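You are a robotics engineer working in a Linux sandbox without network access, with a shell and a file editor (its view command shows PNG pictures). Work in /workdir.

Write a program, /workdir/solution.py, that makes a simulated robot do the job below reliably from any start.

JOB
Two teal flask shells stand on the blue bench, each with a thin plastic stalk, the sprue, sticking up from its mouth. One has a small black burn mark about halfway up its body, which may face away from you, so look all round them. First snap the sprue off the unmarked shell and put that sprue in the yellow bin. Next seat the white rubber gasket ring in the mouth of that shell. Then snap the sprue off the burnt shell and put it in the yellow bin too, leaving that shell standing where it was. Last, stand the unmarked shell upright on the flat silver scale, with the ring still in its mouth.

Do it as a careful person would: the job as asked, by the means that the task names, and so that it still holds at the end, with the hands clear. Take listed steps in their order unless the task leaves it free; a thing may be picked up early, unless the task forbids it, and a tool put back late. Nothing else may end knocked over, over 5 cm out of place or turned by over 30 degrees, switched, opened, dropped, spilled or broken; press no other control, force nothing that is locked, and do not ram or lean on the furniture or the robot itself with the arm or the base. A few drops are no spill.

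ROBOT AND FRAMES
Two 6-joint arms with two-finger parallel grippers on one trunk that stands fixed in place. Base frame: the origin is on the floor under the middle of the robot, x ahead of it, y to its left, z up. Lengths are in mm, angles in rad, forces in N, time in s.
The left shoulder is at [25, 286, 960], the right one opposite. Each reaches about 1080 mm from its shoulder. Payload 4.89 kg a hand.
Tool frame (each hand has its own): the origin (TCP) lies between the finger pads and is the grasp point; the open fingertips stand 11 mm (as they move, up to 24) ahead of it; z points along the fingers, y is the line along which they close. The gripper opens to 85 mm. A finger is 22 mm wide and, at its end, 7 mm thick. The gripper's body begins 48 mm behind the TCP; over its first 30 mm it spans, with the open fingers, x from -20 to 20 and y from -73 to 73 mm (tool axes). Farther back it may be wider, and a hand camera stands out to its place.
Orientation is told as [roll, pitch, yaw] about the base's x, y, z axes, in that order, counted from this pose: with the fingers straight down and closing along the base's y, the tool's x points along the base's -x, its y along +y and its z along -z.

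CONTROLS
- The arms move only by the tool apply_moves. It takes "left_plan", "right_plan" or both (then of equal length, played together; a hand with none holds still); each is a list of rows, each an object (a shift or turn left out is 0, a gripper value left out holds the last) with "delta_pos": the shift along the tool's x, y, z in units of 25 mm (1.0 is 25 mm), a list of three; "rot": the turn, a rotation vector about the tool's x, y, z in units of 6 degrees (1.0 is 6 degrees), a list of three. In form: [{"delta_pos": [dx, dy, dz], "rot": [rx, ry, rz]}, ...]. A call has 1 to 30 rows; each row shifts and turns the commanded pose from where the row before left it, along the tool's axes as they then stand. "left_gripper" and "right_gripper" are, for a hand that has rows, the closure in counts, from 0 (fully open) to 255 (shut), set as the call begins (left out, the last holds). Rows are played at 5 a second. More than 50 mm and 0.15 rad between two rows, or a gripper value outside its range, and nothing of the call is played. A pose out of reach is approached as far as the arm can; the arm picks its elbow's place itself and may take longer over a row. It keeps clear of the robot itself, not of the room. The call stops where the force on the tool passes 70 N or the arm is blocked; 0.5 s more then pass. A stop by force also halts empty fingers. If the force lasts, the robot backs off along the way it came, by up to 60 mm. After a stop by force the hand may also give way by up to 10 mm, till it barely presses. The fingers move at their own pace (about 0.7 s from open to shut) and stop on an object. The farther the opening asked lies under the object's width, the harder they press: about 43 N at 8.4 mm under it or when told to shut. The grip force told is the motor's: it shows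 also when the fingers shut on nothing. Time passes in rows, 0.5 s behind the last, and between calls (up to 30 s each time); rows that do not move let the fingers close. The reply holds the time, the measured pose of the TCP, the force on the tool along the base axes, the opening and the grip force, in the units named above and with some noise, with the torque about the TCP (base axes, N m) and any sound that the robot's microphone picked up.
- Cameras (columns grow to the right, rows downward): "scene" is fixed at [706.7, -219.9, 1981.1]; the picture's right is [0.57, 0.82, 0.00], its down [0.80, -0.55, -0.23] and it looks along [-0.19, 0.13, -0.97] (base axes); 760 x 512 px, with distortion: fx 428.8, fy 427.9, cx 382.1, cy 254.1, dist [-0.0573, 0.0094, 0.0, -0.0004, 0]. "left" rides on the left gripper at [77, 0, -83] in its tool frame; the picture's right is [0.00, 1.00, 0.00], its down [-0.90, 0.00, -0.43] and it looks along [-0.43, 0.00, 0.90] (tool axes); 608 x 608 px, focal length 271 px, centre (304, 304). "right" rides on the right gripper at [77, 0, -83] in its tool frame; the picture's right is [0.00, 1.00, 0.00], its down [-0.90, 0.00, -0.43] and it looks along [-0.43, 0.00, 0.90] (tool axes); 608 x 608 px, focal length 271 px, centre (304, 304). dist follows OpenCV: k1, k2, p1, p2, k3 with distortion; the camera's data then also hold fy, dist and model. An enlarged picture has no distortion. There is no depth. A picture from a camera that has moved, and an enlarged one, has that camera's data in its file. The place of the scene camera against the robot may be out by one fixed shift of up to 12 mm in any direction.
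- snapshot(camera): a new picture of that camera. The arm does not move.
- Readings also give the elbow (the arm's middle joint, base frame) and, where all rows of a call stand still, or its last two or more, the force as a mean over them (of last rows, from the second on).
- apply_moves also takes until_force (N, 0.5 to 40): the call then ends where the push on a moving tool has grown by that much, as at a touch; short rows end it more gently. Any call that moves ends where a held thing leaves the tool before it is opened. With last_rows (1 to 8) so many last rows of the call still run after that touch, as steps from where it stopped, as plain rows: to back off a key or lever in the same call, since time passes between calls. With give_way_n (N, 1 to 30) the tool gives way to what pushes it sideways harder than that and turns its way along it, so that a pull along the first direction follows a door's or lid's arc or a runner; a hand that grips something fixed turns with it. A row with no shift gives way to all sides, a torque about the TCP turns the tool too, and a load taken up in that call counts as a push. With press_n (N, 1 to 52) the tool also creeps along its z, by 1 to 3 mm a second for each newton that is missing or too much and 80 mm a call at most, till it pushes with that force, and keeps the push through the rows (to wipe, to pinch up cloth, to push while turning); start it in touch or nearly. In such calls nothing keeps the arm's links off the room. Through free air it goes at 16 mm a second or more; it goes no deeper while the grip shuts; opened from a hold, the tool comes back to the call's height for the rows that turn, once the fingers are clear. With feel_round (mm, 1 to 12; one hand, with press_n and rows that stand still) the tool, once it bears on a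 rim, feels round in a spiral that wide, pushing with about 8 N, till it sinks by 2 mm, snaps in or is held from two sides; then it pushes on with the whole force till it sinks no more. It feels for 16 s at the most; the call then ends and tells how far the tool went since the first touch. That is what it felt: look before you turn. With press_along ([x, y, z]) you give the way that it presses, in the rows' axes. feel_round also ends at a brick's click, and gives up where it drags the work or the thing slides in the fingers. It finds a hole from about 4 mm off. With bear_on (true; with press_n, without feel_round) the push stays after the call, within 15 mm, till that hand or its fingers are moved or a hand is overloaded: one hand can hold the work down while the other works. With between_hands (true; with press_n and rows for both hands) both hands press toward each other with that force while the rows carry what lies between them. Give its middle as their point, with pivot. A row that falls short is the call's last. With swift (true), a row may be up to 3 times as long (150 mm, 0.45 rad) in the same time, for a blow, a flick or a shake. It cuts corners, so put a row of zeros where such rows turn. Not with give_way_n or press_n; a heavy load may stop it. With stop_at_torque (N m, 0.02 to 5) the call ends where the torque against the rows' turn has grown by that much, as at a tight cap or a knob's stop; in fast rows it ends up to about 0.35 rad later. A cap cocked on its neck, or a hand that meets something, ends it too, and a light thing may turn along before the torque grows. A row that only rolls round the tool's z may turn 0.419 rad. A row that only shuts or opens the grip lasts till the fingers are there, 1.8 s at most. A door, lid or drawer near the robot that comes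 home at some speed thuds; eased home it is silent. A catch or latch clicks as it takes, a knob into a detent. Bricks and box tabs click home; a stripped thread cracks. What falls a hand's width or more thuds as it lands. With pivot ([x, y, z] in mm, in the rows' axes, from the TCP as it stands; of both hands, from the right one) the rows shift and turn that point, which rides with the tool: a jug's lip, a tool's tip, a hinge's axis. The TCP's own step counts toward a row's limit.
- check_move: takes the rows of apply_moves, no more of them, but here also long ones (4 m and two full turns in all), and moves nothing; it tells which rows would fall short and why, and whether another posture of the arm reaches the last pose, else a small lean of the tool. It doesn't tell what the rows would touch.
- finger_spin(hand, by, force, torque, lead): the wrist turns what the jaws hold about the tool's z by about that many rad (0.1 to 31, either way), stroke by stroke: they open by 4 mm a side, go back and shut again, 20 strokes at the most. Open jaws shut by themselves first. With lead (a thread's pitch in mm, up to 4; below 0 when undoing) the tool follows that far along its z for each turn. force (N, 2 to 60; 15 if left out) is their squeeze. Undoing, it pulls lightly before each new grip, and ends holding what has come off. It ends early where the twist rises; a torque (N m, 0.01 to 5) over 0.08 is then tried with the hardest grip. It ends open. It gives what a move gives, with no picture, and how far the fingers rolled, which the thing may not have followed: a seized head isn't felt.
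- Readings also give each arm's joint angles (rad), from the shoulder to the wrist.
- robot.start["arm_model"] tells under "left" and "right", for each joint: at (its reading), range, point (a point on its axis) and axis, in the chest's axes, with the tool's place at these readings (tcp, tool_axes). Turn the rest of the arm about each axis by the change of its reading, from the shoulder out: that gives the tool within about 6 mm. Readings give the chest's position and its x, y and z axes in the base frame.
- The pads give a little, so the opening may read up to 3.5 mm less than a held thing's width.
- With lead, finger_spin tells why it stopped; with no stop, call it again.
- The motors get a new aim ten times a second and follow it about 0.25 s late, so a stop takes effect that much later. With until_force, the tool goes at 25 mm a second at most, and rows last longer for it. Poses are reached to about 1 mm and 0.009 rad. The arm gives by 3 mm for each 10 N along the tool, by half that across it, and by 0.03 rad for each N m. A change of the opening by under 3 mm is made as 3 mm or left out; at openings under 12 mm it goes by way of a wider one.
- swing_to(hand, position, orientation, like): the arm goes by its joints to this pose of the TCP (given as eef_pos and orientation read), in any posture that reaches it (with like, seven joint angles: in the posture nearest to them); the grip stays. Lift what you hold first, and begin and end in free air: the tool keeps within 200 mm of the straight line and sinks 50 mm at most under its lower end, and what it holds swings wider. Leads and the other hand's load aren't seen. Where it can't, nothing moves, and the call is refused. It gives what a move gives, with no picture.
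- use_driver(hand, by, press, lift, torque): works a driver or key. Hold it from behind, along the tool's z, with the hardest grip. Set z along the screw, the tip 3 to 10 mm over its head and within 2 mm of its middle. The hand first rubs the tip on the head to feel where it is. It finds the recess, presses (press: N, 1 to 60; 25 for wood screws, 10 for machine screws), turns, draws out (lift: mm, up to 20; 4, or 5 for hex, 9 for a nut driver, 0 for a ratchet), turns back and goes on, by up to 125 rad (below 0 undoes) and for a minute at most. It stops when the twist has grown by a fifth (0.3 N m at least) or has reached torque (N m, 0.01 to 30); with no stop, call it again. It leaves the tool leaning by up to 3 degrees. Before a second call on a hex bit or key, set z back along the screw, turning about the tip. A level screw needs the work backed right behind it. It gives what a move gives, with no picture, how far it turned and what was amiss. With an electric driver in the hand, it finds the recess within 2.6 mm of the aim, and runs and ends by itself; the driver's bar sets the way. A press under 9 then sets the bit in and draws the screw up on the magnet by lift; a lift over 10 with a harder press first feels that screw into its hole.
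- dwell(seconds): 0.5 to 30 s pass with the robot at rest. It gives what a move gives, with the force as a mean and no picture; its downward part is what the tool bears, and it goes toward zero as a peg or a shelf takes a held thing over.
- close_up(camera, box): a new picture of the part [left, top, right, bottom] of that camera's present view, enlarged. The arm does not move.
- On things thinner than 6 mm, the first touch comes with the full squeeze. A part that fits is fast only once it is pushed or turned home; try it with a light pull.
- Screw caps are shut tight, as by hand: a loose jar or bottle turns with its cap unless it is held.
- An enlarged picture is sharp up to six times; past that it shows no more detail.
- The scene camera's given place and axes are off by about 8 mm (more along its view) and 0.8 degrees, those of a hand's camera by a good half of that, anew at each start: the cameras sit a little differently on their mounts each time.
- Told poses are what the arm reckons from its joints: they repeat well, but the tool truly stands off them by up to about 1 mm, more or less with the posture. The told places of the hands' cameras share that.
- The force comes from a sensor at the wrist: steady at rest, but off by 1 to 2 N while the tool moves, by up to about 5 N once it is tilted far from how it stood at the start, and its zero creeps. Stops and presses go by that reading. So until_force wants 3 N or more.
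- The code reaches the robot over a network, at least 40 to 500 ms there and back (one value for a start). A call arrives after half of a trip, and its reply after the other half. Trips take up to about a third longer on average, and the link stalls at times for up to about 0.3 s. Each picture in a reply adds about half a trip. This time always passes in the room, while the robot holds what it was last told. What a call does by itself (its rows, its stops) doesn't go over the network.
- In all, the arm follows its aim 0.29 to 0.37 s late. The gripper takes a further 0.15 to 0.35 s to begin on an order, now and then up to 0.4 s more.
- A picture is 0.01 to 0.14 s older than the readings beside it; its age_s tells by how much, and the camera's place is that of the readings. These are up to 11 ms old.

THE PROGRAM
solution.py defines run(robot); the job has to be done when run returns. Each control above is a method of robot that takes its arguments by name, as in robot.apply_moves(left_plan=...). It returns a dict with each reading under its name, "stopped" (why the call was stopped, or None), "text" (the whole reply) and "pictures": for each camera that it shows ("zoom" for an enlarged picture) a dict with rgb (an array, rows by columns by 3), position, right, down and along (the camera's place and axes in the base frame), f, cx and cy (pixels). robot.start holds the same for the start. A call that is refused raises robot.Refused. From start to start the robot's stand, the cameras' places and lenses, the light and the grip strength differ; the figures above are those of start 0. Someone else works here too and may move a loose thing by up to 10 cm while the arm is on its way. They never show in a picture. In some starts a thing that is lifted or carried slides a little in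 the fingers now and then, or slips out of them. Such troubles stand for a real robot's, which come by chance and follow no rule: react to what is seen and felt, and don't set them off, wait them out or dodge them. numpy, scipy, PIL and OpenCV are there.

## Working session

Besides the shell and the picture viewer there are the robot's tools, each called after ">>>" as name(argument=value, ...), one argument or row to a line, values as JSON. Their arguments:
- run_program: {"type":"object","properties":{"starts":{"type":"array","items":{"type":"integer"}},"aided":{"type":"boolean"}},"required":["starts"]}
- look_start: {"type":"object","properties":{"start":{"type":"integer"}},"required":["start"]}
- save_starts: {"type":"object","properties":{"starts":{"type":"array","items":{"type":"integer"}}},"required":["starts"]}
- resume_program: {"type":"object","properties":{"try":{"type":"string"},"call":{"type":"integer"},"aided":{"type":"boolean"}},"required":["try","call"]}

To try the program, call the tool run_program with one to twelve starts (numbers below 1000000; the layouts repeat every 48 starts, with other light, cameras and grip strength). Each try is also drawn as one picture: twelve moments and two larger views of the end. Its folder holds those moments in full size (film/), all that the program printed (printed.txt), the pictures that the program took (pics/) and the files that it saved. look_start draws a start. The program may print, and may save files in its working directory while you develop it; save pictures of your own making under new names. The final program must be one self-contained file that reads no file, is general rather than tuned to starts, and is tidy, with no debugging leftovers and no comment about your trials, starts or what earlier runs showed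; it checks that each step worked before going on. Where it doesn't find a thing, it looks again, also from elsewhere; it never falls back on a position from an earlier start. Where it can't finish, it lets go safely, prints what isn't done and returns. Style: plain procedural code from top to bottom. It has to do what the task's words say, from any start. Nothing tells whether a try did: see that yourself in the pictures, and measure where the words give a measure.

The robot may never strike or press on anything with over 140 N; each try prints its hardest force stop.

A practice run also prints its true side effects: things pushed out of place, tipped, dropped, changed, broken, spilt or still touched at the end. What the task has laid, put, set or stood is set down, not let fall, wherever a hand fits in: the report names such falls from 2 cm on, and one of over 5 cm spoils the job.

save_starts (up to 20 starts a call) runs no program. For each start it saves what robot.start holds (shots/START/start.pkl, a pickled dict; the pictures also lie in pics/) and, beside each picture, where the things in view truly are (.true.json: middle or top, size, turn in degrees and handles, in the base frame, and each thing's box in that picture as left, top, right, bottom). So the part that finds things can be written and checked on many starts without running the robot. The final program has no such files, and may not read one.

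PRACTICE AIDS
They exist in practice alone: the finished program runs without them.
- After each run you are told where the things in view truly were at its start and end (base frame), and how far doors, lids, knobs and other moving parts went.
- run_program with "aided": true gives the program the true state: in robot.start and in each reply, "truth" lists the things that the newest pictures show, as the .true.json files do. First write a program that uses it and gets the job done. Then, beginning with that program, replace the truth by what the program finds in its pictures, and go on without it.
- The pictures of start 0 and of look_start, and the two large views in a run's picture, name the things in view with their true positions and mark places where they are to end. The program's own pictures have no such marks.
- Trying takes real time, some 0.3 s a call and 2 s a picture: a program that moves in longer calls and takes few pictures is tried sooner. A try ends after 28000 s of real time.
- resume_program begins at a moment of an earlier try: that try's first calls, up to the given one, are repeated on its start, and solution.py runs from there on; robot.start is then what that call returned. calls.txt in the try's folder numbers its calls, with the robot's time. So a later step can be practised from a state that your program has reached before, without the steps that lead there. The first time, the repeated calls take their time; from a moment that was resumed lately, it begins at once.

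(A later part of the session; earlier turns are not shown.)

View /workdir/dev/v.png

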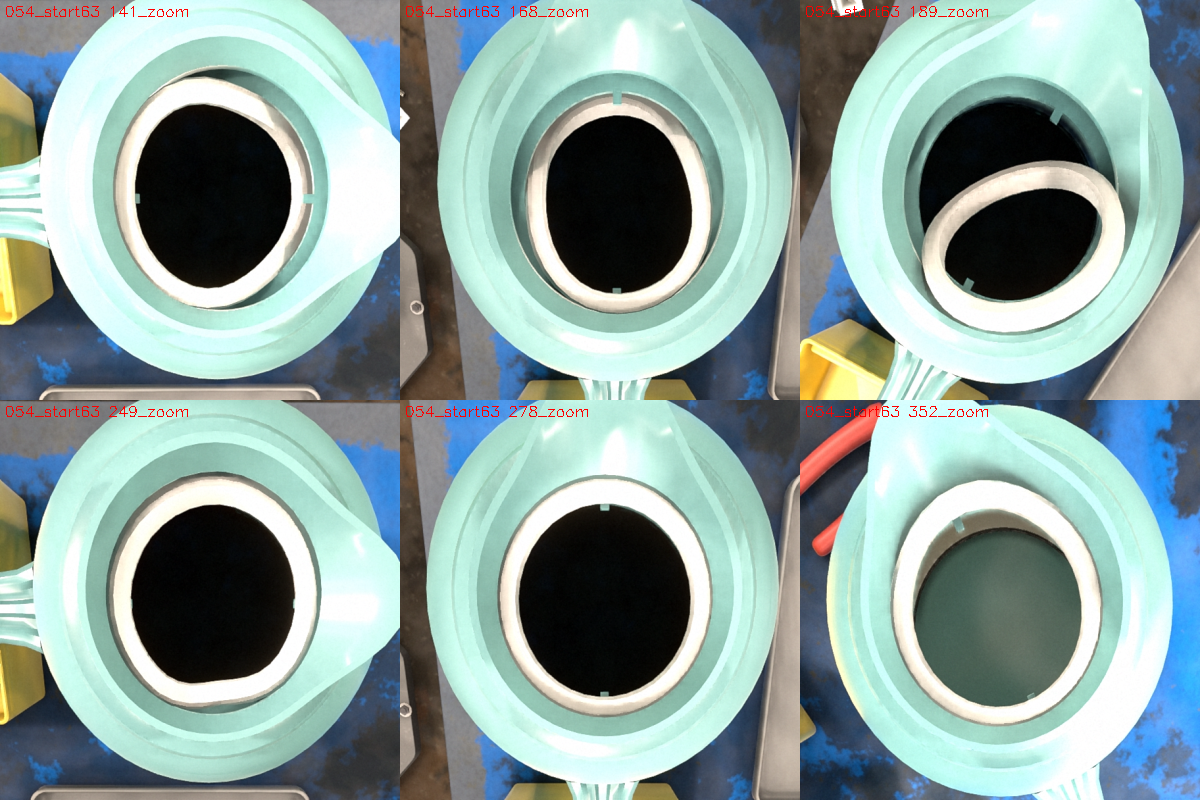

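```bash
cd /workdir; cat build.sh; wc -l src/*.py; cat src/a_head.py src/b_arm.py
```

```text
#!/bin/bash
cd /workdir; cat src/a_head.py src/b_arm.py src/c_look.py src/d_find.py src/e_job.py "$@" > solution.py; python3 -m py_compile solution.py; wc -l solution.py
  115 src/a_head.py
  300 src/b_arm.py
   74 src/c_look.py
  250 src/d_find.py
  584 src/e_job.py
 1323 total
"""Trim two flask shells, seat a gasket in the unmarked one and stand it on the scale.

Lengths are in mm and in the base frame; angles are in degrees unless said otherwise.
A pose is a pair (position, rotation matrix whose columns are the tool's axes).
"""
import itertools
from contextlib import suppress
from types import SimpleNamespace

import cv2
import numpy as np
from scipy import ndimage
from scipy.optimize import least_squares
from scipy.spatial import KDTree
from scipy.spatial.transform import Rotation

# The bench and the things on it; their heights count from the bench top.
BENCH_Z, BENCH_FRONT = 720.0, 500.0
BENCH_AREA = (750.0, 0.0), (330.0, 720.0)
BODY_R, COLLAR_R, BORE_R = 74.0, 37.0, 27.0
SEAT_H, RIM_H, SPRUE_FOOT_H, SPRUE_TOP_H = 347.0, 365.0, 343.0, 421.0
HANDLE_R, HANDLE_H, HANDLE_WIDTH, STALK_WIDTH = 118.0, 258.0, 26.0, 6.5
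RING_OUT_R, RING_IN_R, RING_H = 31.8, 25.5, 7.0
BIN_SIZE, BIN_H = (233.0, 148.0), 125.0
SCALE_SIZE, SCALE_H = (220.0, 170.0), 18.0

# The robot.
HANDS = ("left", "right")
JOINTS = [0, 1, 3, 4, 5, 6]
FINGERS_DOWN = np.diag([-1.0, 1.0, -1.0])
CAMERA_IN_TOOL = np.array([77.0, 0.0, -83.0])
CAMERA_AXES = np.transpose([[0.0, 1.0, 0.0], [-0.903, 0.0, -0.43], [-0.43, 0.0, 0.903]])
FULL_OPEN, HALF_OPEN = 85.0, 45.0
TRAVEL_Z = BENCH_Z + SPRUE_TOP_H + 90
STILL_ROW = {"delta_pos": [0.0, 0.0, 0.0], "rot": [0.0, 0.0, 0.0]}
UP = np.array([0.0, 0.0, 1.0])

# How the work is done; heights count from the bench top.
TRIES = 4
HIGH_EYE, SIDE_EYE, SCALE_EYE = 555.0, 530.0, 420.0
SWEEP = [np.array([x, y]) for x in (600.0, 780.0) for y in (300.0, 50.0, -200.0, -450.0)]
CARRY_H, HOVER = 45.0, 100.0
RING_GRIP_H, DEEP_H, RING_SPREAD, RING_YAWS = 23.0, 13.0, 39.0, range(-90, 91, 30)


class CannotFinish(Exception):
    """A step has failed and there is nothing left to try."""


class Dropped(Exception):
    """What a hand was carrying has left it."""


# ---------------------------------------------------------------- geometry

def heading(angle):
    """Level unit vector at this angle from the base's x."""
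    return np.array([np.cos(np.radians(angle)), np.sin(np.radians(angle)), 0.0])


def angle_of(vector):
    return np.degrees(np.arctan2(vector[1], vector[0]))


def above(xy, height):
    """The point at this height over the bench."""
    return np.array([xy[0], xy[1], BENCH_Z + height])


def turn(axis, angle):
    return Rotation.from_rotvec(np.asarray(axis) * np.radians(angle)).as_matrix()


def turn_between(start, end):
    """Rotation vector (rad), in the axes of start, that leads to end."""
    return Rotation.from_matrix(start.T @ end).as_rotvec()


def attitude(yaw, lean=0.0, toward=0.0):
    """Fingers down and turned by yaw, then leant so that they point toward a heading."""
    return turn(heading(toward - 90), lean) @ turn(UP, yaw) @ FINGERS_DOWN


def swung(pose, pivot, axis, angle):
    """The pose turned about an axis through the pivot."""
    rotation = turn(axis, angle)
    return pivot + rotation @ (pose[0] - pivot), rotation @ pose[1]


def shifted(pose, shift):
    return pose[0] + shift, pose[1]


def backed(pose, distance):
    """The pose drawn back along the fingers."""
    return shifted(pose, -distance * pose[1][:, 2])


def apart(first, second):
    """Level distance between two places."""
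    return np.linalg.norm(np.asarray(first)[:2] - np.asarray(second)[:2])


def straight(start, end, step=40.0):
    """Poses along the straight way from start (left out) to end, each within a row of the last."""
    shift, spin = end[0] - start[0], turn_between(start[1], end[1])
    count = int(np.ceil(max(np.linalg.norm(shift) / step, np.linalg.norm(spin) / (step / 300), 1)))
    return [(start[0] + shift * t, start[1] @ Rotation.from_rotvec(spin * t).as_matrix())
            for t in np.arange(1, count + 1) / count]


def tip_reach(opening):
    """How far the fingertips stand ahead of the TCP at this opening."""
    return 24.0 - 13.0 * (opening / FULL_OPEN) ** 2.6


# ---------------------------------------------------------------- arm model and clearance

def other_hand(hand):
    return HANDS[hand == "left"]


def hand_for(place):
    """The hand on whose side a place lies."""
    return "left" if place[1] > 0 else "right"


def forward(cell, hand, joints):
    """Tool pose, and each joint's point and axis, at these joint angles (rad)."""
    model = cell.arms[hand]
    rotation, origin = cell.chest_axes, cell.chest
    points, axes = [], []
    for j in JOINTS:
        point, axis = np.array(model["point"][j]), np.array(model["axis"][j])
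        points.append(rotation @ point + origin)
        axes.append(rotation @ axis)
        step = cv2.Rodrigues(axis * (joints[j] - model["at"][j]))[0]
        origin, rotation = origin + rotation @ (point - step @ point), rotation @ step
    pose = rotation @ model["tcp"] + origin, rotation @ np.transpose(model["tool_axes"])
    return pose, np.array(points), np.array(axes)


def inverse(cell, hand, pose, seed=None):
    """Joint angles for the pose, well away from limits and singular postures; else None."""
    model = cell.arms[hand]
    joints = np.array(model["at"] if seed is None else seed, float)
    low, high = np.transpose(model["range"]) + [[0.1], [-0.1]]
    low[[3, 5]], high[[3, 5]] = (0.3, 0.35), (2.5, 2.8)
    for _ in range(40):
        (position, rotation), points, axes = forward(cell, hand, joints)
        error = np.r_[(pose[0] - position) / 300, rotation @ turn_between(rotation, pose[1])]
        if np.linalg.norm(error) < 1e-3:
            if seed is None:
                joints[6] = (joints[6] + np.pi) % (2 * np.pi) - np.pi
            return joints if low[6] < joints[6] < high[6] else None
        jacobian = np.vstack([np.cross(axes, position - points).T / 300, axes.T])
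        step = jacobian.T @ np.linalg.solve(jacobian @ jacobian.T + 1e-3 * np.eye(6), error)
        joints[JOINTS] += step / max(1.0, np.abs(step[:5]).max() / 0.3, abs(step[5]))
        joints[JOINTS[:5]] = np.clip(joints, low, high)[JOINTS[:5]]
    return None


def arm_balls(cell, hand, joints, opening):
    """Rows of (x, y, z, radius) that cover the arm, the gripper's body and the camera."""
    (position, rotation), points, axes = forward(cell, hand, joints)
    elbow, wrist_1, wrist_2, flange = points[2:]
    wrist_3 = flange - rotation[:, 2] * 100
    links = [(elbow, wrist_1, 45, 9), (wrist_1 + 0.15 * (wrist_1 - wrist_2), wrist_2, 44, 4),
             (wrist_2 + 0.2 * (wrist_2 - wrist_3), wrist_3, 44, 4),
             (wrist_3 - rotation[:, 2] * 20, position - rotation[:, 2] * 105, 42, 5)]
    balls = [np.c_[np.linspace(a, b, count), np.full(count, radius)] for a, b, radius, count in links]
    knuckle = 43 + 10 * opening / FULL_OPEN
    gripper = np.array([[0, 0, -75, 28], [0, knuckle, -62, 22], [0, -knuckle, -62, 22],
                        [0, knuckle - 12, -38, 20], [0, 12 - knuckle, -38, 20],
                        [*CAMERA_IN_TOOL, 24], [55, 0, -105, 24]], float)
    gripper[:, :3] = gripper[:, :3] @ rotation.T + position
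    return np.vstack(balls + [gripper])


def box_distance(excess):
    """Signed distance from a solid, given by how much each coordinate exceeds its bounds."""
    return np.linalg.norm(np.maximum(excess, 0), axis=-1) + np.minimum(excess.max(axis=-1), 0)


def shell_distance(shell, points):
    local = (points - above(shell.xy, shell.base)) @ turn(UP, shell.spout)
    radius, height = np.hypot(local[:, 0], local[:, 1]), local[:, 2]
    drums = [(BODY_R + 2, 285), (62, 310), (51, 328), (COLLAR_R, RIM_H)]
    if shell.has_sprue:
        drums.append((5, SPRUE_TOP_H))
    boxes = [((-100, 0, 188), (28, 15, 84)), ((40, 0, 357), (13, 20, 8))]
    parts = [box_distance(np.c_[radius - r, height - top]) for r, top in drums]
    parts += [box_distance(np.abs(local - middle) - half) for middle, half in boxes]
    return np.min(parts, axis=0)


def bin_distance(tub, points):
    local = (points - above(tub.xy, 0)) @ turn(UP, tub.yaw)
    wall = box_distance(np.abs(local[:, :2]) - np.array(BIN_SIZE) / 2 + 4)
    return box_distance(np.c_[np.abs(wall) - 4, local[:, 2] - BIN_H])


def gap(cell, hand, balls):
    """Least distance of a hand's balls from the bench, the bin, the shells and the other arm."""
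    points = balls[:, :3]
    parts = [points[:, 2] - BENCH_Z] + [shell_distance(shell, points) for shell in cell.shells]
    other = cell.standing[other_hand(hand)]
    parts.append((np.linalg.norm(points[:, None] - other[:, :3], axis=2) - other[:, 3]).min(axis=1))
    if cell.bin is not None:
        parts.append(bin_distance(cell.bin, points))
    return (np.min(parts, axis=0) - balls[:, 3]).min()


def clearance(cell, hand, poses, opening=FULL_OPEN, seed=None):
    """Least clearance of the arm over a run of poses; -inf if it cannot follow them."""
    least = np.inf
    for pose in poses:
        seed = inverse(cell, hand, pose, seed)
        if seed is None:
            return -np.inf
        least = min(least, gap(cell, hand, arm_balls(cell, hand, seed, opening)))
    return least


def overhead(cell, hand, pose, seed=None):
    """The pose lifted to travelling height, leant outward if the reach calls for it."""
    position = np.r_[pose[0][:2], max(pose[0][2], TRAVEL_Z)]
    outward = angle_of(position - cell.shoulder[hand])
    for lean in (0, 10, 20, 30, 40):
        lifted = position, turn(heading(outward - 90), lean) @ pose[1]
        if inverse(cell, hand, lifted, seed) is not None:
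            return lifted
    return None


def way_down(cell, hand, pose, rise):
    """Poses from travelling height to the pose, of which the last rise mm are plumb."""
    near = shifted(pose, rise * UP)
    top = overhead(cell, hand, near)
    if top is None:
        return None
    return [top] + straight(top, near) + straight(near, pose)


def best_pose(cell, hand, options, rise, opening, enough=25.0):
    """Of (pose, cost) options, the one that best trades its cost against clearance."""
    best, best_score = None, -np.inf
    for pose, cost in sorted(options, key=lambda option: option[1]):
        if enough - cost <= best_score:
            break
        room = clearance(cell, hand, [pose], opening)
        if room < 3 or min(room, enough) - cost <= best_score:
            continue
        way = way_down(cell, hand, pose, rise)
        room = clearance(cell, hand, way, opening) if way else -np.inf
        if room >= 3 and min(room, enough) - cost > best_score:
            best, best_score = pose, min(room, enough) - cost
    return best


# ---------------------------------------------------------------- moving

def tool_pose(cell, hand):
    rotation = Rotation.from_euler("xyz", cell.reading[hand + "_orientation"]).as_matrix()
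    return np.array(cell.reading[hand + "_eef_pos"], float), rotation @ FINGERS_DOWN


def joints_of(cell, hand):
    return np.array(cell.reading[hand + "_joint angles"], float)


def roll_to(cell, hand, pose):
    """How far (rad) the last joint has to turn to reach the pose; inf if it is out of reach."""
    joints = inverse(cell, hand, pose)
    return np.inf if joints is None else abs(joints[6] - joints_of(cell, hand)[6])


def opening_of(cell, hand):
    return cell.reading[hand + "_gripper_width"]


def play(cell, hand, poses, opening=None, in_touch=False, **options):
    """Lead the hand through the poses; returns the reply's text, and why it stopped if it did.

    Rows count from the commanded pose, so that is tracked, and tied to the measured one
    whenever the hand is free.
    """
    rows, last = [], cell.commanded[hand]
    for pose in poses:
        rows.append({"delta_pos": (last[1].T @ (pose[0] - last[0]) / 25).tolist(),
                     "rot": (turn_between(last[1], pose[1]) / np.radians(6)).tolist()})
        last = pose
    if opening is not None:
        options[hand + "_gripper"] = int(round(255 * max(1 - opening / FULL_OPEN, 0)))
    text, stopped = "", None
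    for first in range(0, len(rows), 30):
        cell.reading = cell.robot.apply_moves(**{hand + "_plan": rows[first:first + 30]}, **options)
        text, stopped = text + cell.reading["text"], cell.reading["stopped"]
        if stopped:
            break
    if stopped or not in_touch:
        position, rotation = tool_pose(cell, hand)
        error = turn_between(last[1], rotation)
        trust = 1.0 if np.linalg.norm(error) > 0.02 else 0.3
        last = position, last[1] @ Rotation.from_rotvec(error * trust).as_matrix()
    cell.commanded[hand] = last
    cell.standing[hand] = arm_balls(cell, hand, joints_of(cell, hand), opening_of(cell, hand))
    if hand in cell.release and (opening_of(cell, hand) < 3 or "left the tool" in (stopped or "")):
        del cell.release[hand]
        cell.dropped_at = last[0][:2]
        raise Dropped("a thing slipped out of the hand")
    return text, stopped


def move(cell, hand, pose, step=40.0, rest=0, **options):
    """Go straight to the pose and stay there for some rows."""
    return play(cell, hand, straight(cell.commanded[hand], pose, step) + [pose] * rest, **options)


def settle(cell, hand, pose, tolerance=0.6):
    """Take out what is left of the position error."""
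    for _ in range(3):
        if np.linalg.norm(tool_pose(cell, hand)[0] - pose[0]) < tolerance:
            return
        move(cell, hand, pose, rest=1)


def set_jaws(cell, hand, opening, **options):
    return play(cell, hand, [cell.commanded[hand]], opening=opening, **options)


def steady_force(cell, hand):
    cell.reading = cell.robot.dwell(seconds=0.8)
    return np.array(cell.reading[hand + "_ft_force"])


def touch_down(cell, hand, pose, force):
    """Go slowly down to the pose till the hand or its load bears on something; tells if it does."""
    free = steady_force(cell, hand)[2]
    for _ in range(TRIES):
        if not move(cell, hand, pose, step=3, until_force=force)[1]:
            return False
        move(cell, hand, shifted(cell.commanded[hand], -1.5 * UP), in_touch=True)
        if steady_force(cell, hand)[2] - free > 0.6 * force:
            return True
    return False


def let_go(cell, hand):
    set_jaws(cell, hand, cell.release.pop(hand), in_touch=True)


def by_joints(cell, hand, start, end, step=40.0):
    """Poses along the even turn of the joints from one pose to another, which passes no joint's stop."""
    first, last = inverse(cell, hand, start), inverse(cell, hand, end)
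    if last is None:
        return straight(start, end, step)
    first = joints_of(cell, hand) if first is None else first
    marks = [forward(cell, hand, joints)[0] for joints in np.linspace(first, last, 60)]
    poses, last_kept = [], start
    for mark, following in zip(marks[1:], marks[2:]):
        if len(straight(last_kept, following, step)) > 1:
            poses += straight(last_kept, mark, step)
            last_kept = mark
    return poses + straight(last_kept, end, step)


def go_unhindered(cell, hand, poses, opening=None):
    if play(cell, hand, poses, opening=opening)[1]:
        raise CannotFinish("the arm met something on its way")


def travel(cell, hand, pose, rise=0.0, step=40.0, opening=None):
    """Go to the pose over the top of things, or directly where there is ample room."""
    cell.parked.discard(hand)
    start = cell.commanded[hand]
    poses = by_joints(cell, hand, start, pose, step)
    fingers = np.array([[*position, 95.0] for position, _ in poses])
    if min(gap(cell, hand, fingers), clearance(cell, hand, poses[::2]) - 40) < 0:
        top = overhead(cell, hand, start) or shifted(start, max(TRAVEL_Z - start[0][2], 0) * UP)
        down = way_down(cell, hand, pose, rise)
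        if down is None:
            raise CannotFinish("a place is out of reach")
        if start[0][2] < top[0][2] - 1:
            go_unhindered(cell, hand, straight(start, top, step))
        poses = straight(cell.commanded[hand], top, step) + by_joints(cell, hand, top, down[0], step)
        for mark in down[1:]:
            poses += straight(poses[-1], mark, step)
    go_unhindered(cell, hand, poses, opening)
    settle(cell, hand, pose, tolerance=3.0)


def park(cell, *hands):
    """Draw each hand back to its own side, clear of the bench and of the other arm."""
    for hand in hands:
        if hand not in cell.parked:
            place = np.array([340.0, 1.3 * cell.shoulder[hand][1], TRAVEL_Z + 60])
            travel(cell, hand, (place, attitude(0)))
            cell.parked.add(hand)


def new_cell(robot):
    """All that the steps know and share; release holds, for each laden hand, the opening that frees it."""
    start = robot.start
    cell = SimpleNamespace(robot=robot, reading=start, arms=start["arm_model"],
                           chest=np.array(start["chest position"]),
                           chest_axes=np.transpose(start["chest axes"]),
                           shells=[], bin=None, ring_place=None, dropped_at=None,
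                           parked=set(), release={},
                           camera_error={hand: np.zeros(3) for hand in HANDS})
    cell.commanded = {hand: tool_pose(cell, hand) for hand in HANDS}
    cell.shoulder = {hand: forward(cell, hand, joints_of(cell, hand))[1][0] for hand in HANDS}
    cell.standing = {hand: arm_balls(cell, hand, joints_of(cell, hand), FULL_OPEN) for hand in HANDS}
    return cell
```

```bash
cd /workdir; cat src/e_job.py
```

```text
# ---------------------------------------------------------------- looking for things

def places_to_look(cell, guess, last):
    """Where a thing last was, then where the scene camera shows its like, then all over the bench."""
    if last is not None:
        yield last
    park(cell, *HANDS)
    for thing in guess(cell.robot.snapshot(camera="scene")["pictures"]["scene"], BENCH_AREA):
        yield thing.xy
    yield from SWEEP


def find(cell, hand, name, spot, eye, last=None, guess=None, level=0.0, **limits):
    """Find a thing with spot, in a picture taken from right above it at the eye's height."""
    for place in places_to_look(cell, guess or spot, last):
        for _ in range(3):
            eyes = [above(place, height) for height in (eye, HIGH_EYE)]
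            if not aim(cell, hand, eyes, above(place, level), **limits):
                break
            picture = take_picture(cell, hand)
            found = spot(picture, around(place, 0.55 * (HIGH_EYE - level) + 30))
            if not found:
                break
            if apart(found[0].xy, place) < 0.1 * (HIGH_EYE - level):
                found[0].picture = picture
                return found[0]
            place = found[0].xy
    raise CannotFinish(f"the {name} was not found")


def find_bin(cell, hand):
    cell.bin = find(cell, hand, "bin", spot_bins, HIGH_EYE, cell.bin and cell.bin.xy)


def measure_mouth(cell, hand, xy, base):
    """The bore's middle, its apparent radius and the brightness below which it is dark."""
    seat = above(xy, base + SEAT_H)
    zoom = take_picture(cell, hand, circle(seat, 55))
    dark = np.nanpercentile(sample(zoom, brightness(zoom), circle(seat, np.arange(2.0, 21.0))), 30) + 0.25
    xy, _, _ = edge_circle(zoom, np.minimum(brightness(zoom), dark), seat, 16, 38)
    xy, radius, _ = edge_circle(zoom, brightness(zoom), above(xy, base + SEAT_H), 21, 30)
    return SimpleNamespace(xy=xy, radius=radius, dark=dark, zoom=zoom, seat=above(xy, base + SEAT_H))


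def find_mouth(cell, hand, shell=None, **limits):
    """Find the mouth of this shell, or with none given, of a shell that is not yet known."""
    base = shell.base if shell else 0.0

    def not_others(found):
        return [thing for thing in found
                if all(other is shell or apart(thing.xy, other.xy) > BODY_R for other in cell.shells)]

    return find(cell, hand, "shell", lambda picture, area: not_others(spot_mouths(picture, area, base)),
                HIGH_EYE + base, shell and shell.xy,
                lambda picture, area: not_others(spot_shells([picture], area)), base + SEAT_H, **limits)


def locate_shell(cell, hand, shell, **limits):
    """Bring the shell's place and heading up to date from plumb above; returns its mouth."""
    found = find_mouth(cell, hand, shell, **limits)
    mouth = measure_mouth(cell, hand, found.xy, shell.base)
    spout = spout_heading(found.picture, mouth.xy, shell.base)
    if spout is not None and (shell.has_sprue or apart(mouth.xy, shell.xy) > 20):
        shell.spout, shell.handle_seen = spout, True
    shell.xy = mouth.xy
    return mouth


def stays_put(cell, hand, shell):
    """Whether the shell's mouth, seen from where the hand is, is where it was."""
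    found = spot_mouths(take_picture(cell, hand), around(shell.xy, 60), shell.base)
    return bool(found) and apart(found[0].xy, shell.xy) < 6


# ---------------------------------------------------------------- which shell is which

def calibrate(cell, hand, shell):
    """Learn how the hand's camera sits, from one mouth seen with the hand turned both ways."""
    for _ in range(TRIES):
        first = locate_shell(cell, hand, shell, yaws=[-90], leans=[0])
        rotation = tool_pose(cell, hand)[1]
        second = locate_shell(cell, hand, shell, yaws=[90], leans=[0])
        if apart(first.xy, second.xy) < 30 and abs(first.radius - second.radius) < 0.7 and shell.handle_seen:
            shell.xy = (first.xy + second.xy) / 2
            depth = (HIGH_EYE - SEAT_H) * (1 - 2 * BORE_R / (first.radius + second.radius))
            cell.camera_error[hand] = np.r_[first.xy - shell.xy, depth] @ rotation
            return
    raise CannotFinish("a shell could not be measured")


def look_round(cell, hand, shell, first_bearing):
    """The area of the largest burn mark that shows from four sides of the shell."""
    areas = [0]
    body = np.array([circle(above(shell.xy, height), BODY_R + 16) for height in (60, 290)])
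    for bearing in range(first_bearing, first_bearing + 360, 90):
        eyes = [above(shell.xy, SIDE_EYE) + distance * heading(bearing) for distance in (280, 230, 180)]
        if aim(cell, hand, eyes, above(shell.xy, 180)):
            areas.append(burn_area(take_picture(cell, hand, body), shell))
    return max(areas)


def new_shell(xy):
    return SimpleNamespace(xy=xy, base=0.0, spout=0.0, handle_seen=False, has_sprue=True)


def survey(cell):
    """Find both shells and look all round them; returns the unmarked and the burnt one."""
    guesses = spot_shells(list(cell.robot.start["pictures"].values()), BENCH_AREA)
    cell.shells = [new_shell(guess.xy) for guess in guesses[:2]]
    for hand in HANDS[len(cell.shells):]:
        cell.shells.append(new_shell(find_mouth(cell, hand).xy))
    cell.shells.sort(key=lambda shell: -shell.xy[1])
    for first_bearing in (45, 0, 20):
        burns = []
        for hand, shell in zip(HANDS, cell.shells):
            if cell.camera_error[hand].any():
                locate_shell(cell, hand, shell)
            else:
                calibrate(cell, hand, shell)
            burns.append(look_round(cell, hand, shell, first_bearing))
        if max(burns) > max(15, 2 * min(burns)):
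            return [cell.shells[index] for index in np.argsort(burns)]
    raise CannotFinish("the burnt shell could not be told from the other")


# ---------------------------------------------------------------- sprues

def stalk_pose(cell, hand, shell):
    """A grip near the top of the stalk, with the hand leaning away from the handle."""
    side, options = np.sign(cell.shoulder[hand][1]), []
    for lean, toward in [(0, 90), (0, 45), *itertools.product((20, 35, 45), (75, 60, 45, 30))]:
        pose = above(shell.xy, SPRUE_TOP_H - 9), attitude(180 - side * toward, lean, -side * toward)
        options.append((backed(pose, 14), 0.2 * lean))
    pose = best_pose(cell, hand, options, 60, 30, enough=20)
    if pose is None:
        raise CannotFinish("the sprue is out of reach")
    return pose


def take_handle(cell, hand, hold):
    """Close in on the handle and grip it; tells whether it is held."""
    if move(cell, hand, hold, step=20, until_force=8)[1]:
        return False
    settle(cell, hand, hold)
    set_jaws(cell, hand, 0)
    return abs(opening_of(cell, hand) - HANDLE_WIDTH) < 4


def take_stalk(cell, hand, grip):
    """Come down astride the stalk and grip it; tells whether it is held."""
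    move(cell, hand, shifted(grip, 30 * UP), opening=30)
    settle(cell, hand, shifted(grip, 30 * UP))
    if move(cell, hand, grip, step=15, until_force=6)[1]:
        return False
    set_jaws(cell, hand, 0)
    return abs(opening_of(cell, hand) - STALK_WIDTH) < 3


def break_off(cell, hand, foot):
    """Pull and bend the gripped stalk till it snaps, and lift it; tells whether it came along."""
    grip = cell.commanded[hand]
    axis = np.cross(UP, grip[1][:, 1])
    for count in range(1, 9):
        pull = shifted(swung(grip, foot, axis, 0.8 * min(count, 3)), 2 * count * UP)
        text, stopped = move(cell, hand, pull, rest=2, in_touch=True)
        if stopped or "pop" in text:
            break
    _, stopped = move(cell, hand, shifted(grip, 45 * UP), step=15, until_force=10)
    return not stopped and opening_of(cell, hand) > 3


def snap_sprue(cell, hand, shell):
    """One try, with the other hand steadying the shell by its handle.

    Returns where the sprue's foot is in the tool's frame, or None if the hand has no sprue.
    """
    holder, foot = other_hand(hand), None
    grip = stalk_pose(cell, hand, shell)
    travel(cell, hand, shifted(grip, 70 * UP), opening=70)
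    if not stays_put(cell, hand, shell):
        return None
    hold = (above(shell.xy, HANDLE_H) - HANDLE_R * heading(shell.spout),
            attitude(shell.spout, 22, shell.spout))
    travel(cell, holder, backed(hold, 70), opening=55)
    if stays_put(cell, hand, shell) and take_handle(cell, holder, hold):
        xy = measure_mouth(cell, hand, shell.xy, 0).xy
        grip, shell.xy = shifted(grip, np.r_[xy - shell.xy, 0]), xy
        if take_stalk(cell, hand, grip) and break_off(cell, hand, above(xy, SPRUE_FOOT_H)):
            foot = (above(xy, SPRUE_FOOT_H) - grip[0]) @ grip[1]
            cell.release[hand], shell.has_sprue = 22, False
        else:
            set_jaws(cell, hand, 30, in_touch=True)
            move(cell, hand, shifted(grip, 70 * UP), step=20)
    set_jaws(cell, holder, 55)
    move(cell, holder, backed(hold, 70), step=25)
    park(cell, holder)
    return foot


def bin_pose(cell, hand, foot):
    """A pose that has the sprue's foot on the floor of the bin and the hand clear of its walls."""
    length, width, options = heading(cell.bin.yaw), heading(cell.bin.yaw - 90), []
    for along, across, yaw, toward in itertools.product(
            (-30, 0, 30), (-25, -10, 10, 25), (-105, -75, 75, 105), (-150, -30, 30, 150)):
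        rotation = attitude(cell.bin.yaw + yaw, 22, cell.bin.yaw + toward)
        position = above(cell.bin.xy, 4) + along * length + across * width - rotation @ foot
        if abs((position - above(cell.bin.xy, 0)) @ width) < 55:
            options.append(((position, rotation), 0.1 * abs(across) + 0.03 * abs(along)))
    pose = best_pose(cell, hand, options, 130, 15)
    if pose is None:
        raise CannotFinish("the hand cannot reach into the bin")
    return pose


def lay_in_bin(cell, hand, foot):
    """Lower the held sprue till it bears on the floor of the bin, and leave it there."""
    for _ in range(TRIES):
        pose = bin_pose(cell, hand, foot)
        travel(cell, hand, shifted(pose, 140 * UP), step=30)
        seen = spot_bins(take_picture(cell, hand), around(cell.bin.xy, 260))
        if seen and apart(seen[0].xy, cell.bin.xy) < 20:
            break
        last = cell.bin.xy
        find_bin(cell, hand)
        if apart(last, cell.bin.xy) < 8:
            travel(cell, hand, shifted(pose, 140 * UP), step=30)
            break
    else:
        raise CannotFinish("the bin does not stay in its place")
    lower = [shifted(pose, -depth * UP) for depth in range(5, 60, 5)]
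    lowest = [pose, *itertools.takewhile(lambda low: clearance(cell, hand, [low], 22) > 2, lower)][-1]
    with suppress(Dropped):
        move(cell, hand, shifted(pose, 35 * UP), step=25)
        touch_down(cell, hand, lowest, 3)
        let_go(cell, hand)
    move(cell, hand, shifted(pose, 140 * UP), step=25)


def in_bin(cell, xy):
    local = (above(xy, 0) - above(cell.bin.xy, 0)) @ turn(UP, cell.bin.yaw)
    return np.all(np.abs(local[:2]) < np.array(BIN_SIZE) / 2)


def behind_shell(cell, picture, xy):
    """Whether a shell hides this place on the bench from the camera."""
    sight = np.linspace(picture["position"], above(xy, 0), 100)
    return any(shell_distance(shell, sight).min() < 0 for shell in cell.shells)


def fallen_stalk_pose(cell, sprue):
    """A hand that can pinch the stalk of a sprue that lies on the bench, and its pose."""
    options = []
    for flip, lean, toward in itertools.product((0, 180), (0, 15, 30), range(0, 360, 30)):
        rotation = attitude(sprue.yaw + flip, lean, sprue.yaw + toward)
        options.append((backed((above(sprue.xy, 0), rotation), 24), lean / 5 + 40 * abs(rotation[2, 1])))
    for hand in HANDS:
        park(cell, other_hand(hand))
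        pose = best_pose(cell, hand, options, HOVER, HALF_OPEN, enough=15)
        if pose is not None:
            return hand, pose
    raise CannotFinish("the fallen sprue is out of reach")


def recover_sprue(cell):
    """One try at bringing a sprue that has fallen on the bench to the bin."""
    def spot(picture, area):
        return [sprue for sprue in spot_sprues(picture, area)
                if not in_bin(cell, sprue.xy) and not behind_shell(cell, picture, sprue.xy)]

    sprue = find(cell, hand_for(cell.dropped_at), "fallen sprue", spot, HIGH_EYE, cell.dropped_at)
    hand, grip = fallen_stalk_pose(cell, sprue)
    cell.dropped_at = sprue.xy
    travel(cell, hand, shifted(grip, HOVER * UP), opening=HALF_OPEN)
    for near in spot_sprues(take_picture(cell, hand), around(sprue.xy, 55))[:1]:
        grip = shifted(grip, np.r_[near.xy - sprue.xy, 0])
    move(cell, hand, shifted(grip, 30 * UP), opening=16)
    settle(cell, hand, shifted(grip, 30 * UP))
    touch_down(cell, hand, shifted(grip, -4 * UP), 4)
    set_jaws(cell, hand, 0, in_touch=True)
    move(cell, hand, shifted(grip, 50 * UP), step=15)
    if opening_of(cell, hand) > 3:
        cell.release[hand] = 22
        lay_in_bin(cell, hand, np.array([0.0, 0.0, 62.0]))


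def look_in_bin(cell, hand):
    """Find the bin; returns what lies on its floor."""
    find_bin(cell, hand)
    return litter(take_picture(cell, hand, bin_floor(cell.bin)), cell.bin)


def trim(cell, shell):
    """Snap the shell's sprue off and put it in the bin."""
    hand, cell.dropped_at = hand_for(heading(shell.spout)), shell.xy
    before = look_in_bin(cell, hand)
    for _ in range(TRIES + 2):
        with suppress(Dropped):
            if not shell.has_sprue:
                recover_sprue(cell)
            elif (foot := snap_sprue(cell, hand, shell)) is not None:
                lay_in_bin(cell, hand, foot)
        if not shell.has_sprue and new_litter(before, look_in_bin(cell, hand)) > 220:
            return
        shell.has_sprue = across_bore(locate_shell(cell, hand, shell)) is not None
    raise CannotFinish("a sprue could not be brought to the bin")


# ---------------------------------------------------------------- the gasket ring

def upright_pose(cell, hand, position, yaws, opening):
    """Fingers straight down at the position, turned to whichever of the yaws suits best; or None."""
    poses = [(position, attitude(yaw)) for yaw in yaws]
    return best_pose(cell, hand, [(pose, roll_to(cell, hand, pose)) for pose in poses], 40, opening, enough=15)


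def mouth_pose(cell, hand, shell, height, yaw):
    """Fingers straight down over the mouth, with the TCP this high over the seat."""
    pose = upright_pose(cell, hand, above(shell.xy, SEAT_H + height), [yaw, yaw + 180], RING_SPREAD)
    if pose is None:
        raise CannotFinish("the hand cannot stand upright over the mouth")
    return pose


def take_ring(cell, hand, grip, spread):
    """Reach into the ring, spread the fingers, which keeps it round, and lift it."""
    top = shifted(grip, 35 * UP)
    travel(cell, hand, top, rise=30, opening=18)
    settle(cell, hand, top)
    move(cell, hand, grip, step=10, rest=1, until_force=6)
    if tool_pose(cell, hand)[0][2] - grip[0][2] < 3:
        for opening in (32, spread):
            set_jaws(cell, hand, opening, in_touch=True)
        cell.release[hand] = 22
    move(cell, hand, top, step=10)


def put_ring_down(cell, hand):
    """Leave the ring where it was taken from; shut fingers pressed on the bench shed one that clings."""
    pose = upright_pose(cell, hand, above(cell.ring_place, RING_GRIP_H), RING_YAWS, RING_SPREAD)
    if pose is None:
        raise CannotFinish("there is no room to put the ring down")
    travel(cell, hand, shifted(pose, 35 * UP), rise=30, step=25)
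    if hand in cell.release:
        touch_down(cell, hand, pose, 5)
        let_go(cell, hand)
    set_jaws(cell, hand, 0)
    move(cell, hand, shifted(pose, -4 * UP), step=3, rest=2, until_force=12)
    move(cell, hand, shifted(pose, 35 * UP), step=10)


def drag_ring(cell, hand, xy):
    """Hook the ring with shut, leaning fingers and draw it to where the hand can stand upright."""
    for distance, lean, toward in itertools.product((50, 90, 130), (20, 35), range(0, 360, 30)):
        hook = backed((above(xy, 5), attitude(toward + 180, lean, toward)), tip_reach(0))
        goal = above(xy, RING_GRIP_H) - (distance - 15) * heading(toward)
        end = shifted(hook, -distance * heading(toward))
        if (goal[0] > BENCH_FRONT + 45 and clearance(cell, hand, [backed(hook, 60), hook, end], 0) > 8
                and upright_pose(cell, hand, goal, RING_YAWS, FULL_OPEN) is not None):
            travel(cell, hand, backed(hook, 60), rise=30, opening=0)
            move(cell, hand, hook, step=10, until_force=6)
            move(cell, hand, end, step=10, until_force=10)
            move(cell, hand, backed(cell.commanded[hand], 60), step=15)
            return goal[:2]
    raise CannotFinish("the ring lies where the hand cannot reach it")


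def pick_up_ring(cell, hand):
    """One try at taking the ring from the bench."""
    cell.ring_place = find(cell, hand, "ring", spot_rings, HIGH_EYE, cell.ring_place).xy
    grip = upright_pose(cell, hand, above(cell.ring_place, RING_GRIP_H), RING_YAWS, RING_SPREAD)
    if grip is None:
        cell.ring_place = drag_ring(cell, hand, cell.ring_place)
        return
    travel(cell, hand, shifted(grip, HOVER * UP), rise=30)
    for ring in spot_rings(take_picture(cell, hand), around(cell.ring_place, 55))[:1]:
        zoom = take_picture(cell, hand, circle(above(ring.xy, 0), 70))
        xy, _, _ = edge_circle(zoom, -whiteness(zoom), above(ring.xy, RING_H - 2), 28.5, 36)
        if apart(xy, cell.ring_place) < 15:
            take_ring(cell, hand, (above(xy, RING_GRIP_H), grip[1]), RING_SPREAD)


def holds_ring(cell, hand):
    return hand in cell.release and ring_on_fingers(take_picture(cell, hand), tool_pose(cell, hand))


def lay_ring(cell, hand, shell):
    """Push the ring down the mouth on fingers that reach on into the bore, so that it cannot tip in."""
    locate_shell(cell, hand, shell)
    pose = mouth_pose(cell, hand, shell, DEEP_H, shell.spout - 90)
    top = shifted(pose, (60 - DEEP_H) * UP)
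    travel(cell, hand, top, step=25)
    settle(cell, hand, top)
    if holds_ring(cell, hand):
        move(cell, hand, shifted(top, -13 * UP), step=8)
        move(cell, hand, pose, step=2, rest=2, until_force=15, in_touch=True)
        if tool_pose(cell, hand)[0][2] < pose[0][2] + 15:
            del cell.release[hand]
            for opening in (RING_SPREAD - 3, RING_SPREAD - 6, 22):
                set_jaws(cell, hand, opening, in_touch=True)
        move(cell, hand, top, step=10)


def press_ring(cell, hand, shell):
    """Press the ring home all round, two opposite places at a time, a little deeper each time."""
    opening = 44
    for angle, height in ((90, 4), (0, 1), (90, -1), (45, -1), (135, -1), (0, -1)):
        top = mouth_pose(cell, hand, shell, 45, shell.spout - angle)
        go_unhindered(cell, hand, by_joints(cell, hand, cell.commanded[hand], top), opening)
        settle(cell, hand, top)
        down = above(shell.xy, SEAT_H + RING_H + height + tip_reach(opening)), top[1]
        move(cell, hand, down, step=4, rest=2, in_touch=True, until_force=30)
        move(cell, hand, top, step=15)


def is_seated(mouth):
    """A seated ring is squeezed smaller by its seat, and is round and true to the bore."""
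    fit = gasket_fit(mouth)
    return (fit.cover > 0.8 and mouth.radius < BORE_R - 0.6 and fit.radius < RING_OUT_R - 0.3
            and fit.misfit < 0.9 and apart(fit.xy, mouth.xy) < 1)


def seat_gasket(cell, shell):
    """Lay the ring in the shell's mouth and press it home; one that lies askew is taken out again."""
    hand, laid, pressed = hand_for(shell.xy), False, False
    for _ in range(3 * TRIES):
        axis = shell.xy
        mouth = locate_shell(cell, hand, shell)
        if pressed and is_seated(mouth):
            return
        cover, low_side = gasket_fit(mouth).cover, across_bore(mouth)
        in_mouth = cover > 0.15 or low_side is not None
        if in_mouth and apart(axis, mouth.xy) < 14 and not is_seated(mouth):
            shell.xy = axis
        pressed = cover > 0.7 and low_side is None and apart(shell.xy, mouth.xy) < 4
        with suppress(Dropped):
            if pressed:
                press_ring(cell, hand, shell)
            elif in_mouth:
                slope = angle_of((mouth.xy if low_side is None else low_side[:2]) - shell.xy)
                take_ring(cell, hand, mouth_pose(cell, hand, shell, RING_GRIP_H, slope), RING_SPREAD + 5)
            else:
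                if laid:
                    put_ring_down(cell, hand)
                pick_up_ring(cell, hand)
                if laid := holds_ring(cell, hand):
                    lay_ring(cell, hand, shell)
            if hand in cell.release:
                put_ring_down(cell, hand)
                laid = False
    raise CannotFinish("the ring could not be seated")


# ---------------------------------------------------------------- onto the scale

def carried(pose, shell, xy, angle, height):
    """Where a hand that grips the shell is, once the shell is at xy, turned, with its base this high."""
    return shifted(swung(pose, above(shell.xy, 0), UP, angle), np.r_[xy - shell.xy, height - shell.base])


def shell_route(cell, hand, shell, goal):
    """Places along the shortest way with one bend that keeps the shell clear of tall things."""
    def route(via):
        return np.vstack([np.linspace(shell.xy, via, 10), np.linspace(via, goal, 10)[1:]])

    def cost(via):
        balls = [np.array([[*above(xy, CARRY_H + BODY_R), BODY_R]]) for xy in route(via)]
        squeeze = sum(max(40 - gap(cell, hand, ball), 0) ** 2 for ball in balls)
        return apart(shell.xy, via) + apart(via, goal) + squeeze / 4 + apart(via, middle) / 20

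    middle = (shell.xy + goal) / 2
    vias = level_grid(around(middle, 25 * (apart(shell.xy, goal) // 45)), 0, 25)[..., :2].reshape(-1, 2)
    return route(min(vias, key=cost))


def plan_carry(cell, hand, shell, goal):
    """A grip on the shell's collar, and the hand's poses from there to over the goal."""
    shells, best, best_score = cell.shells, None, 0.0
    cell.shells = [other for other in shells if other is not shell]
    route = shell_route(cell, hand, shell, goal)
    for lean, skew, angle in itertools.product((25, 35, 45), (-15, 0, 15), range(-60, 61, 15)):
        cost, toward = abs(angle) / 10 + 0.4 * (lean - 25), shell.spout + skew
        if 40 - cost <= best_score:
            continue
        grip = above(shell.xy, shell.base + 353), attitude(toward + 180, lean, toward)
        way = [carried(grip, shell, xy, share * angle, CARRY_H)
               for xy, share in zip(route, np.linspace(0, 1, len(route)))]
        score = min(clearance(cell, hand, [shifted(grip, 60 * UP), grip, *way[::2], shifted(way[-1], 55 * UP)]), 40)
        if score - cost > best_score:
            best, best_score = (grip, way, angle), score - cost
    cell.shells = shells
    if best is None:
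        raise CannotFinish("there is no way to carry the shell to the scale")
    return best


def take_collar(cell, hand, grip):
    """Grip the collar, closing in small steps since a jolt would unseat the ring; tells if it is held."""
    if move(cell, hand, grip, step=15, until_force=6)[1]:
        return False
    settle(cell, hand, grip)
    for opening in (80, 76, 72, 66, 0):
        set_jaws(cell, hand, opening, in_touch=True)
    return abs(opening_of(cell, hand) - 2 * COLLAR_R) < 4


def carry_shell(cell, hand, shell, goal, base):
    """One try at carrying the shell just clear of the bench, and setting it down on a base this high."""
    grip, way, angle = plan_carry(cell, hand, shell, goal)
    travel(cell, hand, shifted(grip, 60 * UP), opening=FULL_OPEN)
    if stays_put(cell, hand, shell) and take_collar(cell, hand, grip):
        cell.release[hand] = FULL_OPEN
        with suppress(Dropped):
            poses = [cell.commanded[hand]]
            for pose in way:
                poses += straight(poses[-1], pose, 20)
            go_unhindered(cell, hand, poses[1:])
            settle(cell, hand, way[-1])
            if not touch_down(cell, hand, shifted(way[-1], (base - CARRY_H - 10) * UP), 4):
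                raise CannotFinish("the shell found nothing to stand on")
            let_go(cell, hand)
            shell.spout += angle
        shell.xy = tool_pose(cell, hand)[0][:2]
    set_jaws(cell, hand, FULL_OPEN)
    move(cell, hand, shifted(cell.commanded[hand], 60 * UP), step=15)


def stand_on_scale(cell, shell):
    """Stand the shell in the middle of the scale; should the ring come loose, seat it anew first."""
    hand, home, reseatings = other_hand(hand_for(heading(shell.spout))), shell.xy, 1
    scale = find(cell, hand, "scale", spot_scales, SCALE_EYE, guess=spot_plates)
    for _ in range(2 * TRIES):
        shell.base = SCALE_H if apart(shell.xy, scale.xy) < SCALE_SIZE[1] / 2 else 0.0
        seated = is_seated(locate_shell(cell, hand, shell))
        if not seated and reseatings:
            if apart(shell.xy, home) > 100:
                carry_shell(cell, hand, shell, home, 0.0)
            else:
                seat_gasket(cell, shell)
                reseatings -= 1
        elif apart(shell.xy, scale.xy) > 9:
            carry_shell(cell, hand, shell, scale.xy, SCALE_H)
        elif seated:
            return
        else:
            raise CannotFinish("the ring has come loose")
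    raise CannotFinish("the shell could not be stood on the scale")


# ---------------------------------------------------------------- the job

def clear_hands(cell):
    """Set down whatever is still held, and draw both hands back."""
    for hand in HANDS:
        try:
            if hand in cell.release:
                position, rotation = cell.commanded[hand]
                touch_down(cell, hand, (above(position, 24), rotation), 4)
                let_go(cell, hand)
            elif hand not in cell.parked:
                set_jaws(cell, hand, max(opening_of(cell, hand), HALF_OPEN))
            park(cell, hand)
        except (CannotFinish, Dropped, cell.robot.Refused):
            print(f"The {hand} hand could not be drawn back.")


def run(robot):
    cell = new_cell(robot)
    to_do = ["the unmarked shell's sprue is not in the bin", "the ring is not seated",
             "the burnt shell's sprue is not in the bin", "the unmarked shell is not on the scale"]
    try:
        unmarked, burnt = survey(cell)
        trim(cell, unmarked)
        to_do.pop(0)
        seat_gasket(cell, unmarked)
        to_do.pop(0)
        trim(cell, burnt)
        to_do.pop(0)
        stand_on_scale(cell, unmarked)
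        print("The job is done.")
    except (CannotFinish, Dropped, robot.Refused) as trouble:
        print(f"Stopped because {trouble}: {'; '.join(to_do)}.")
    clear_hands(cell)
```

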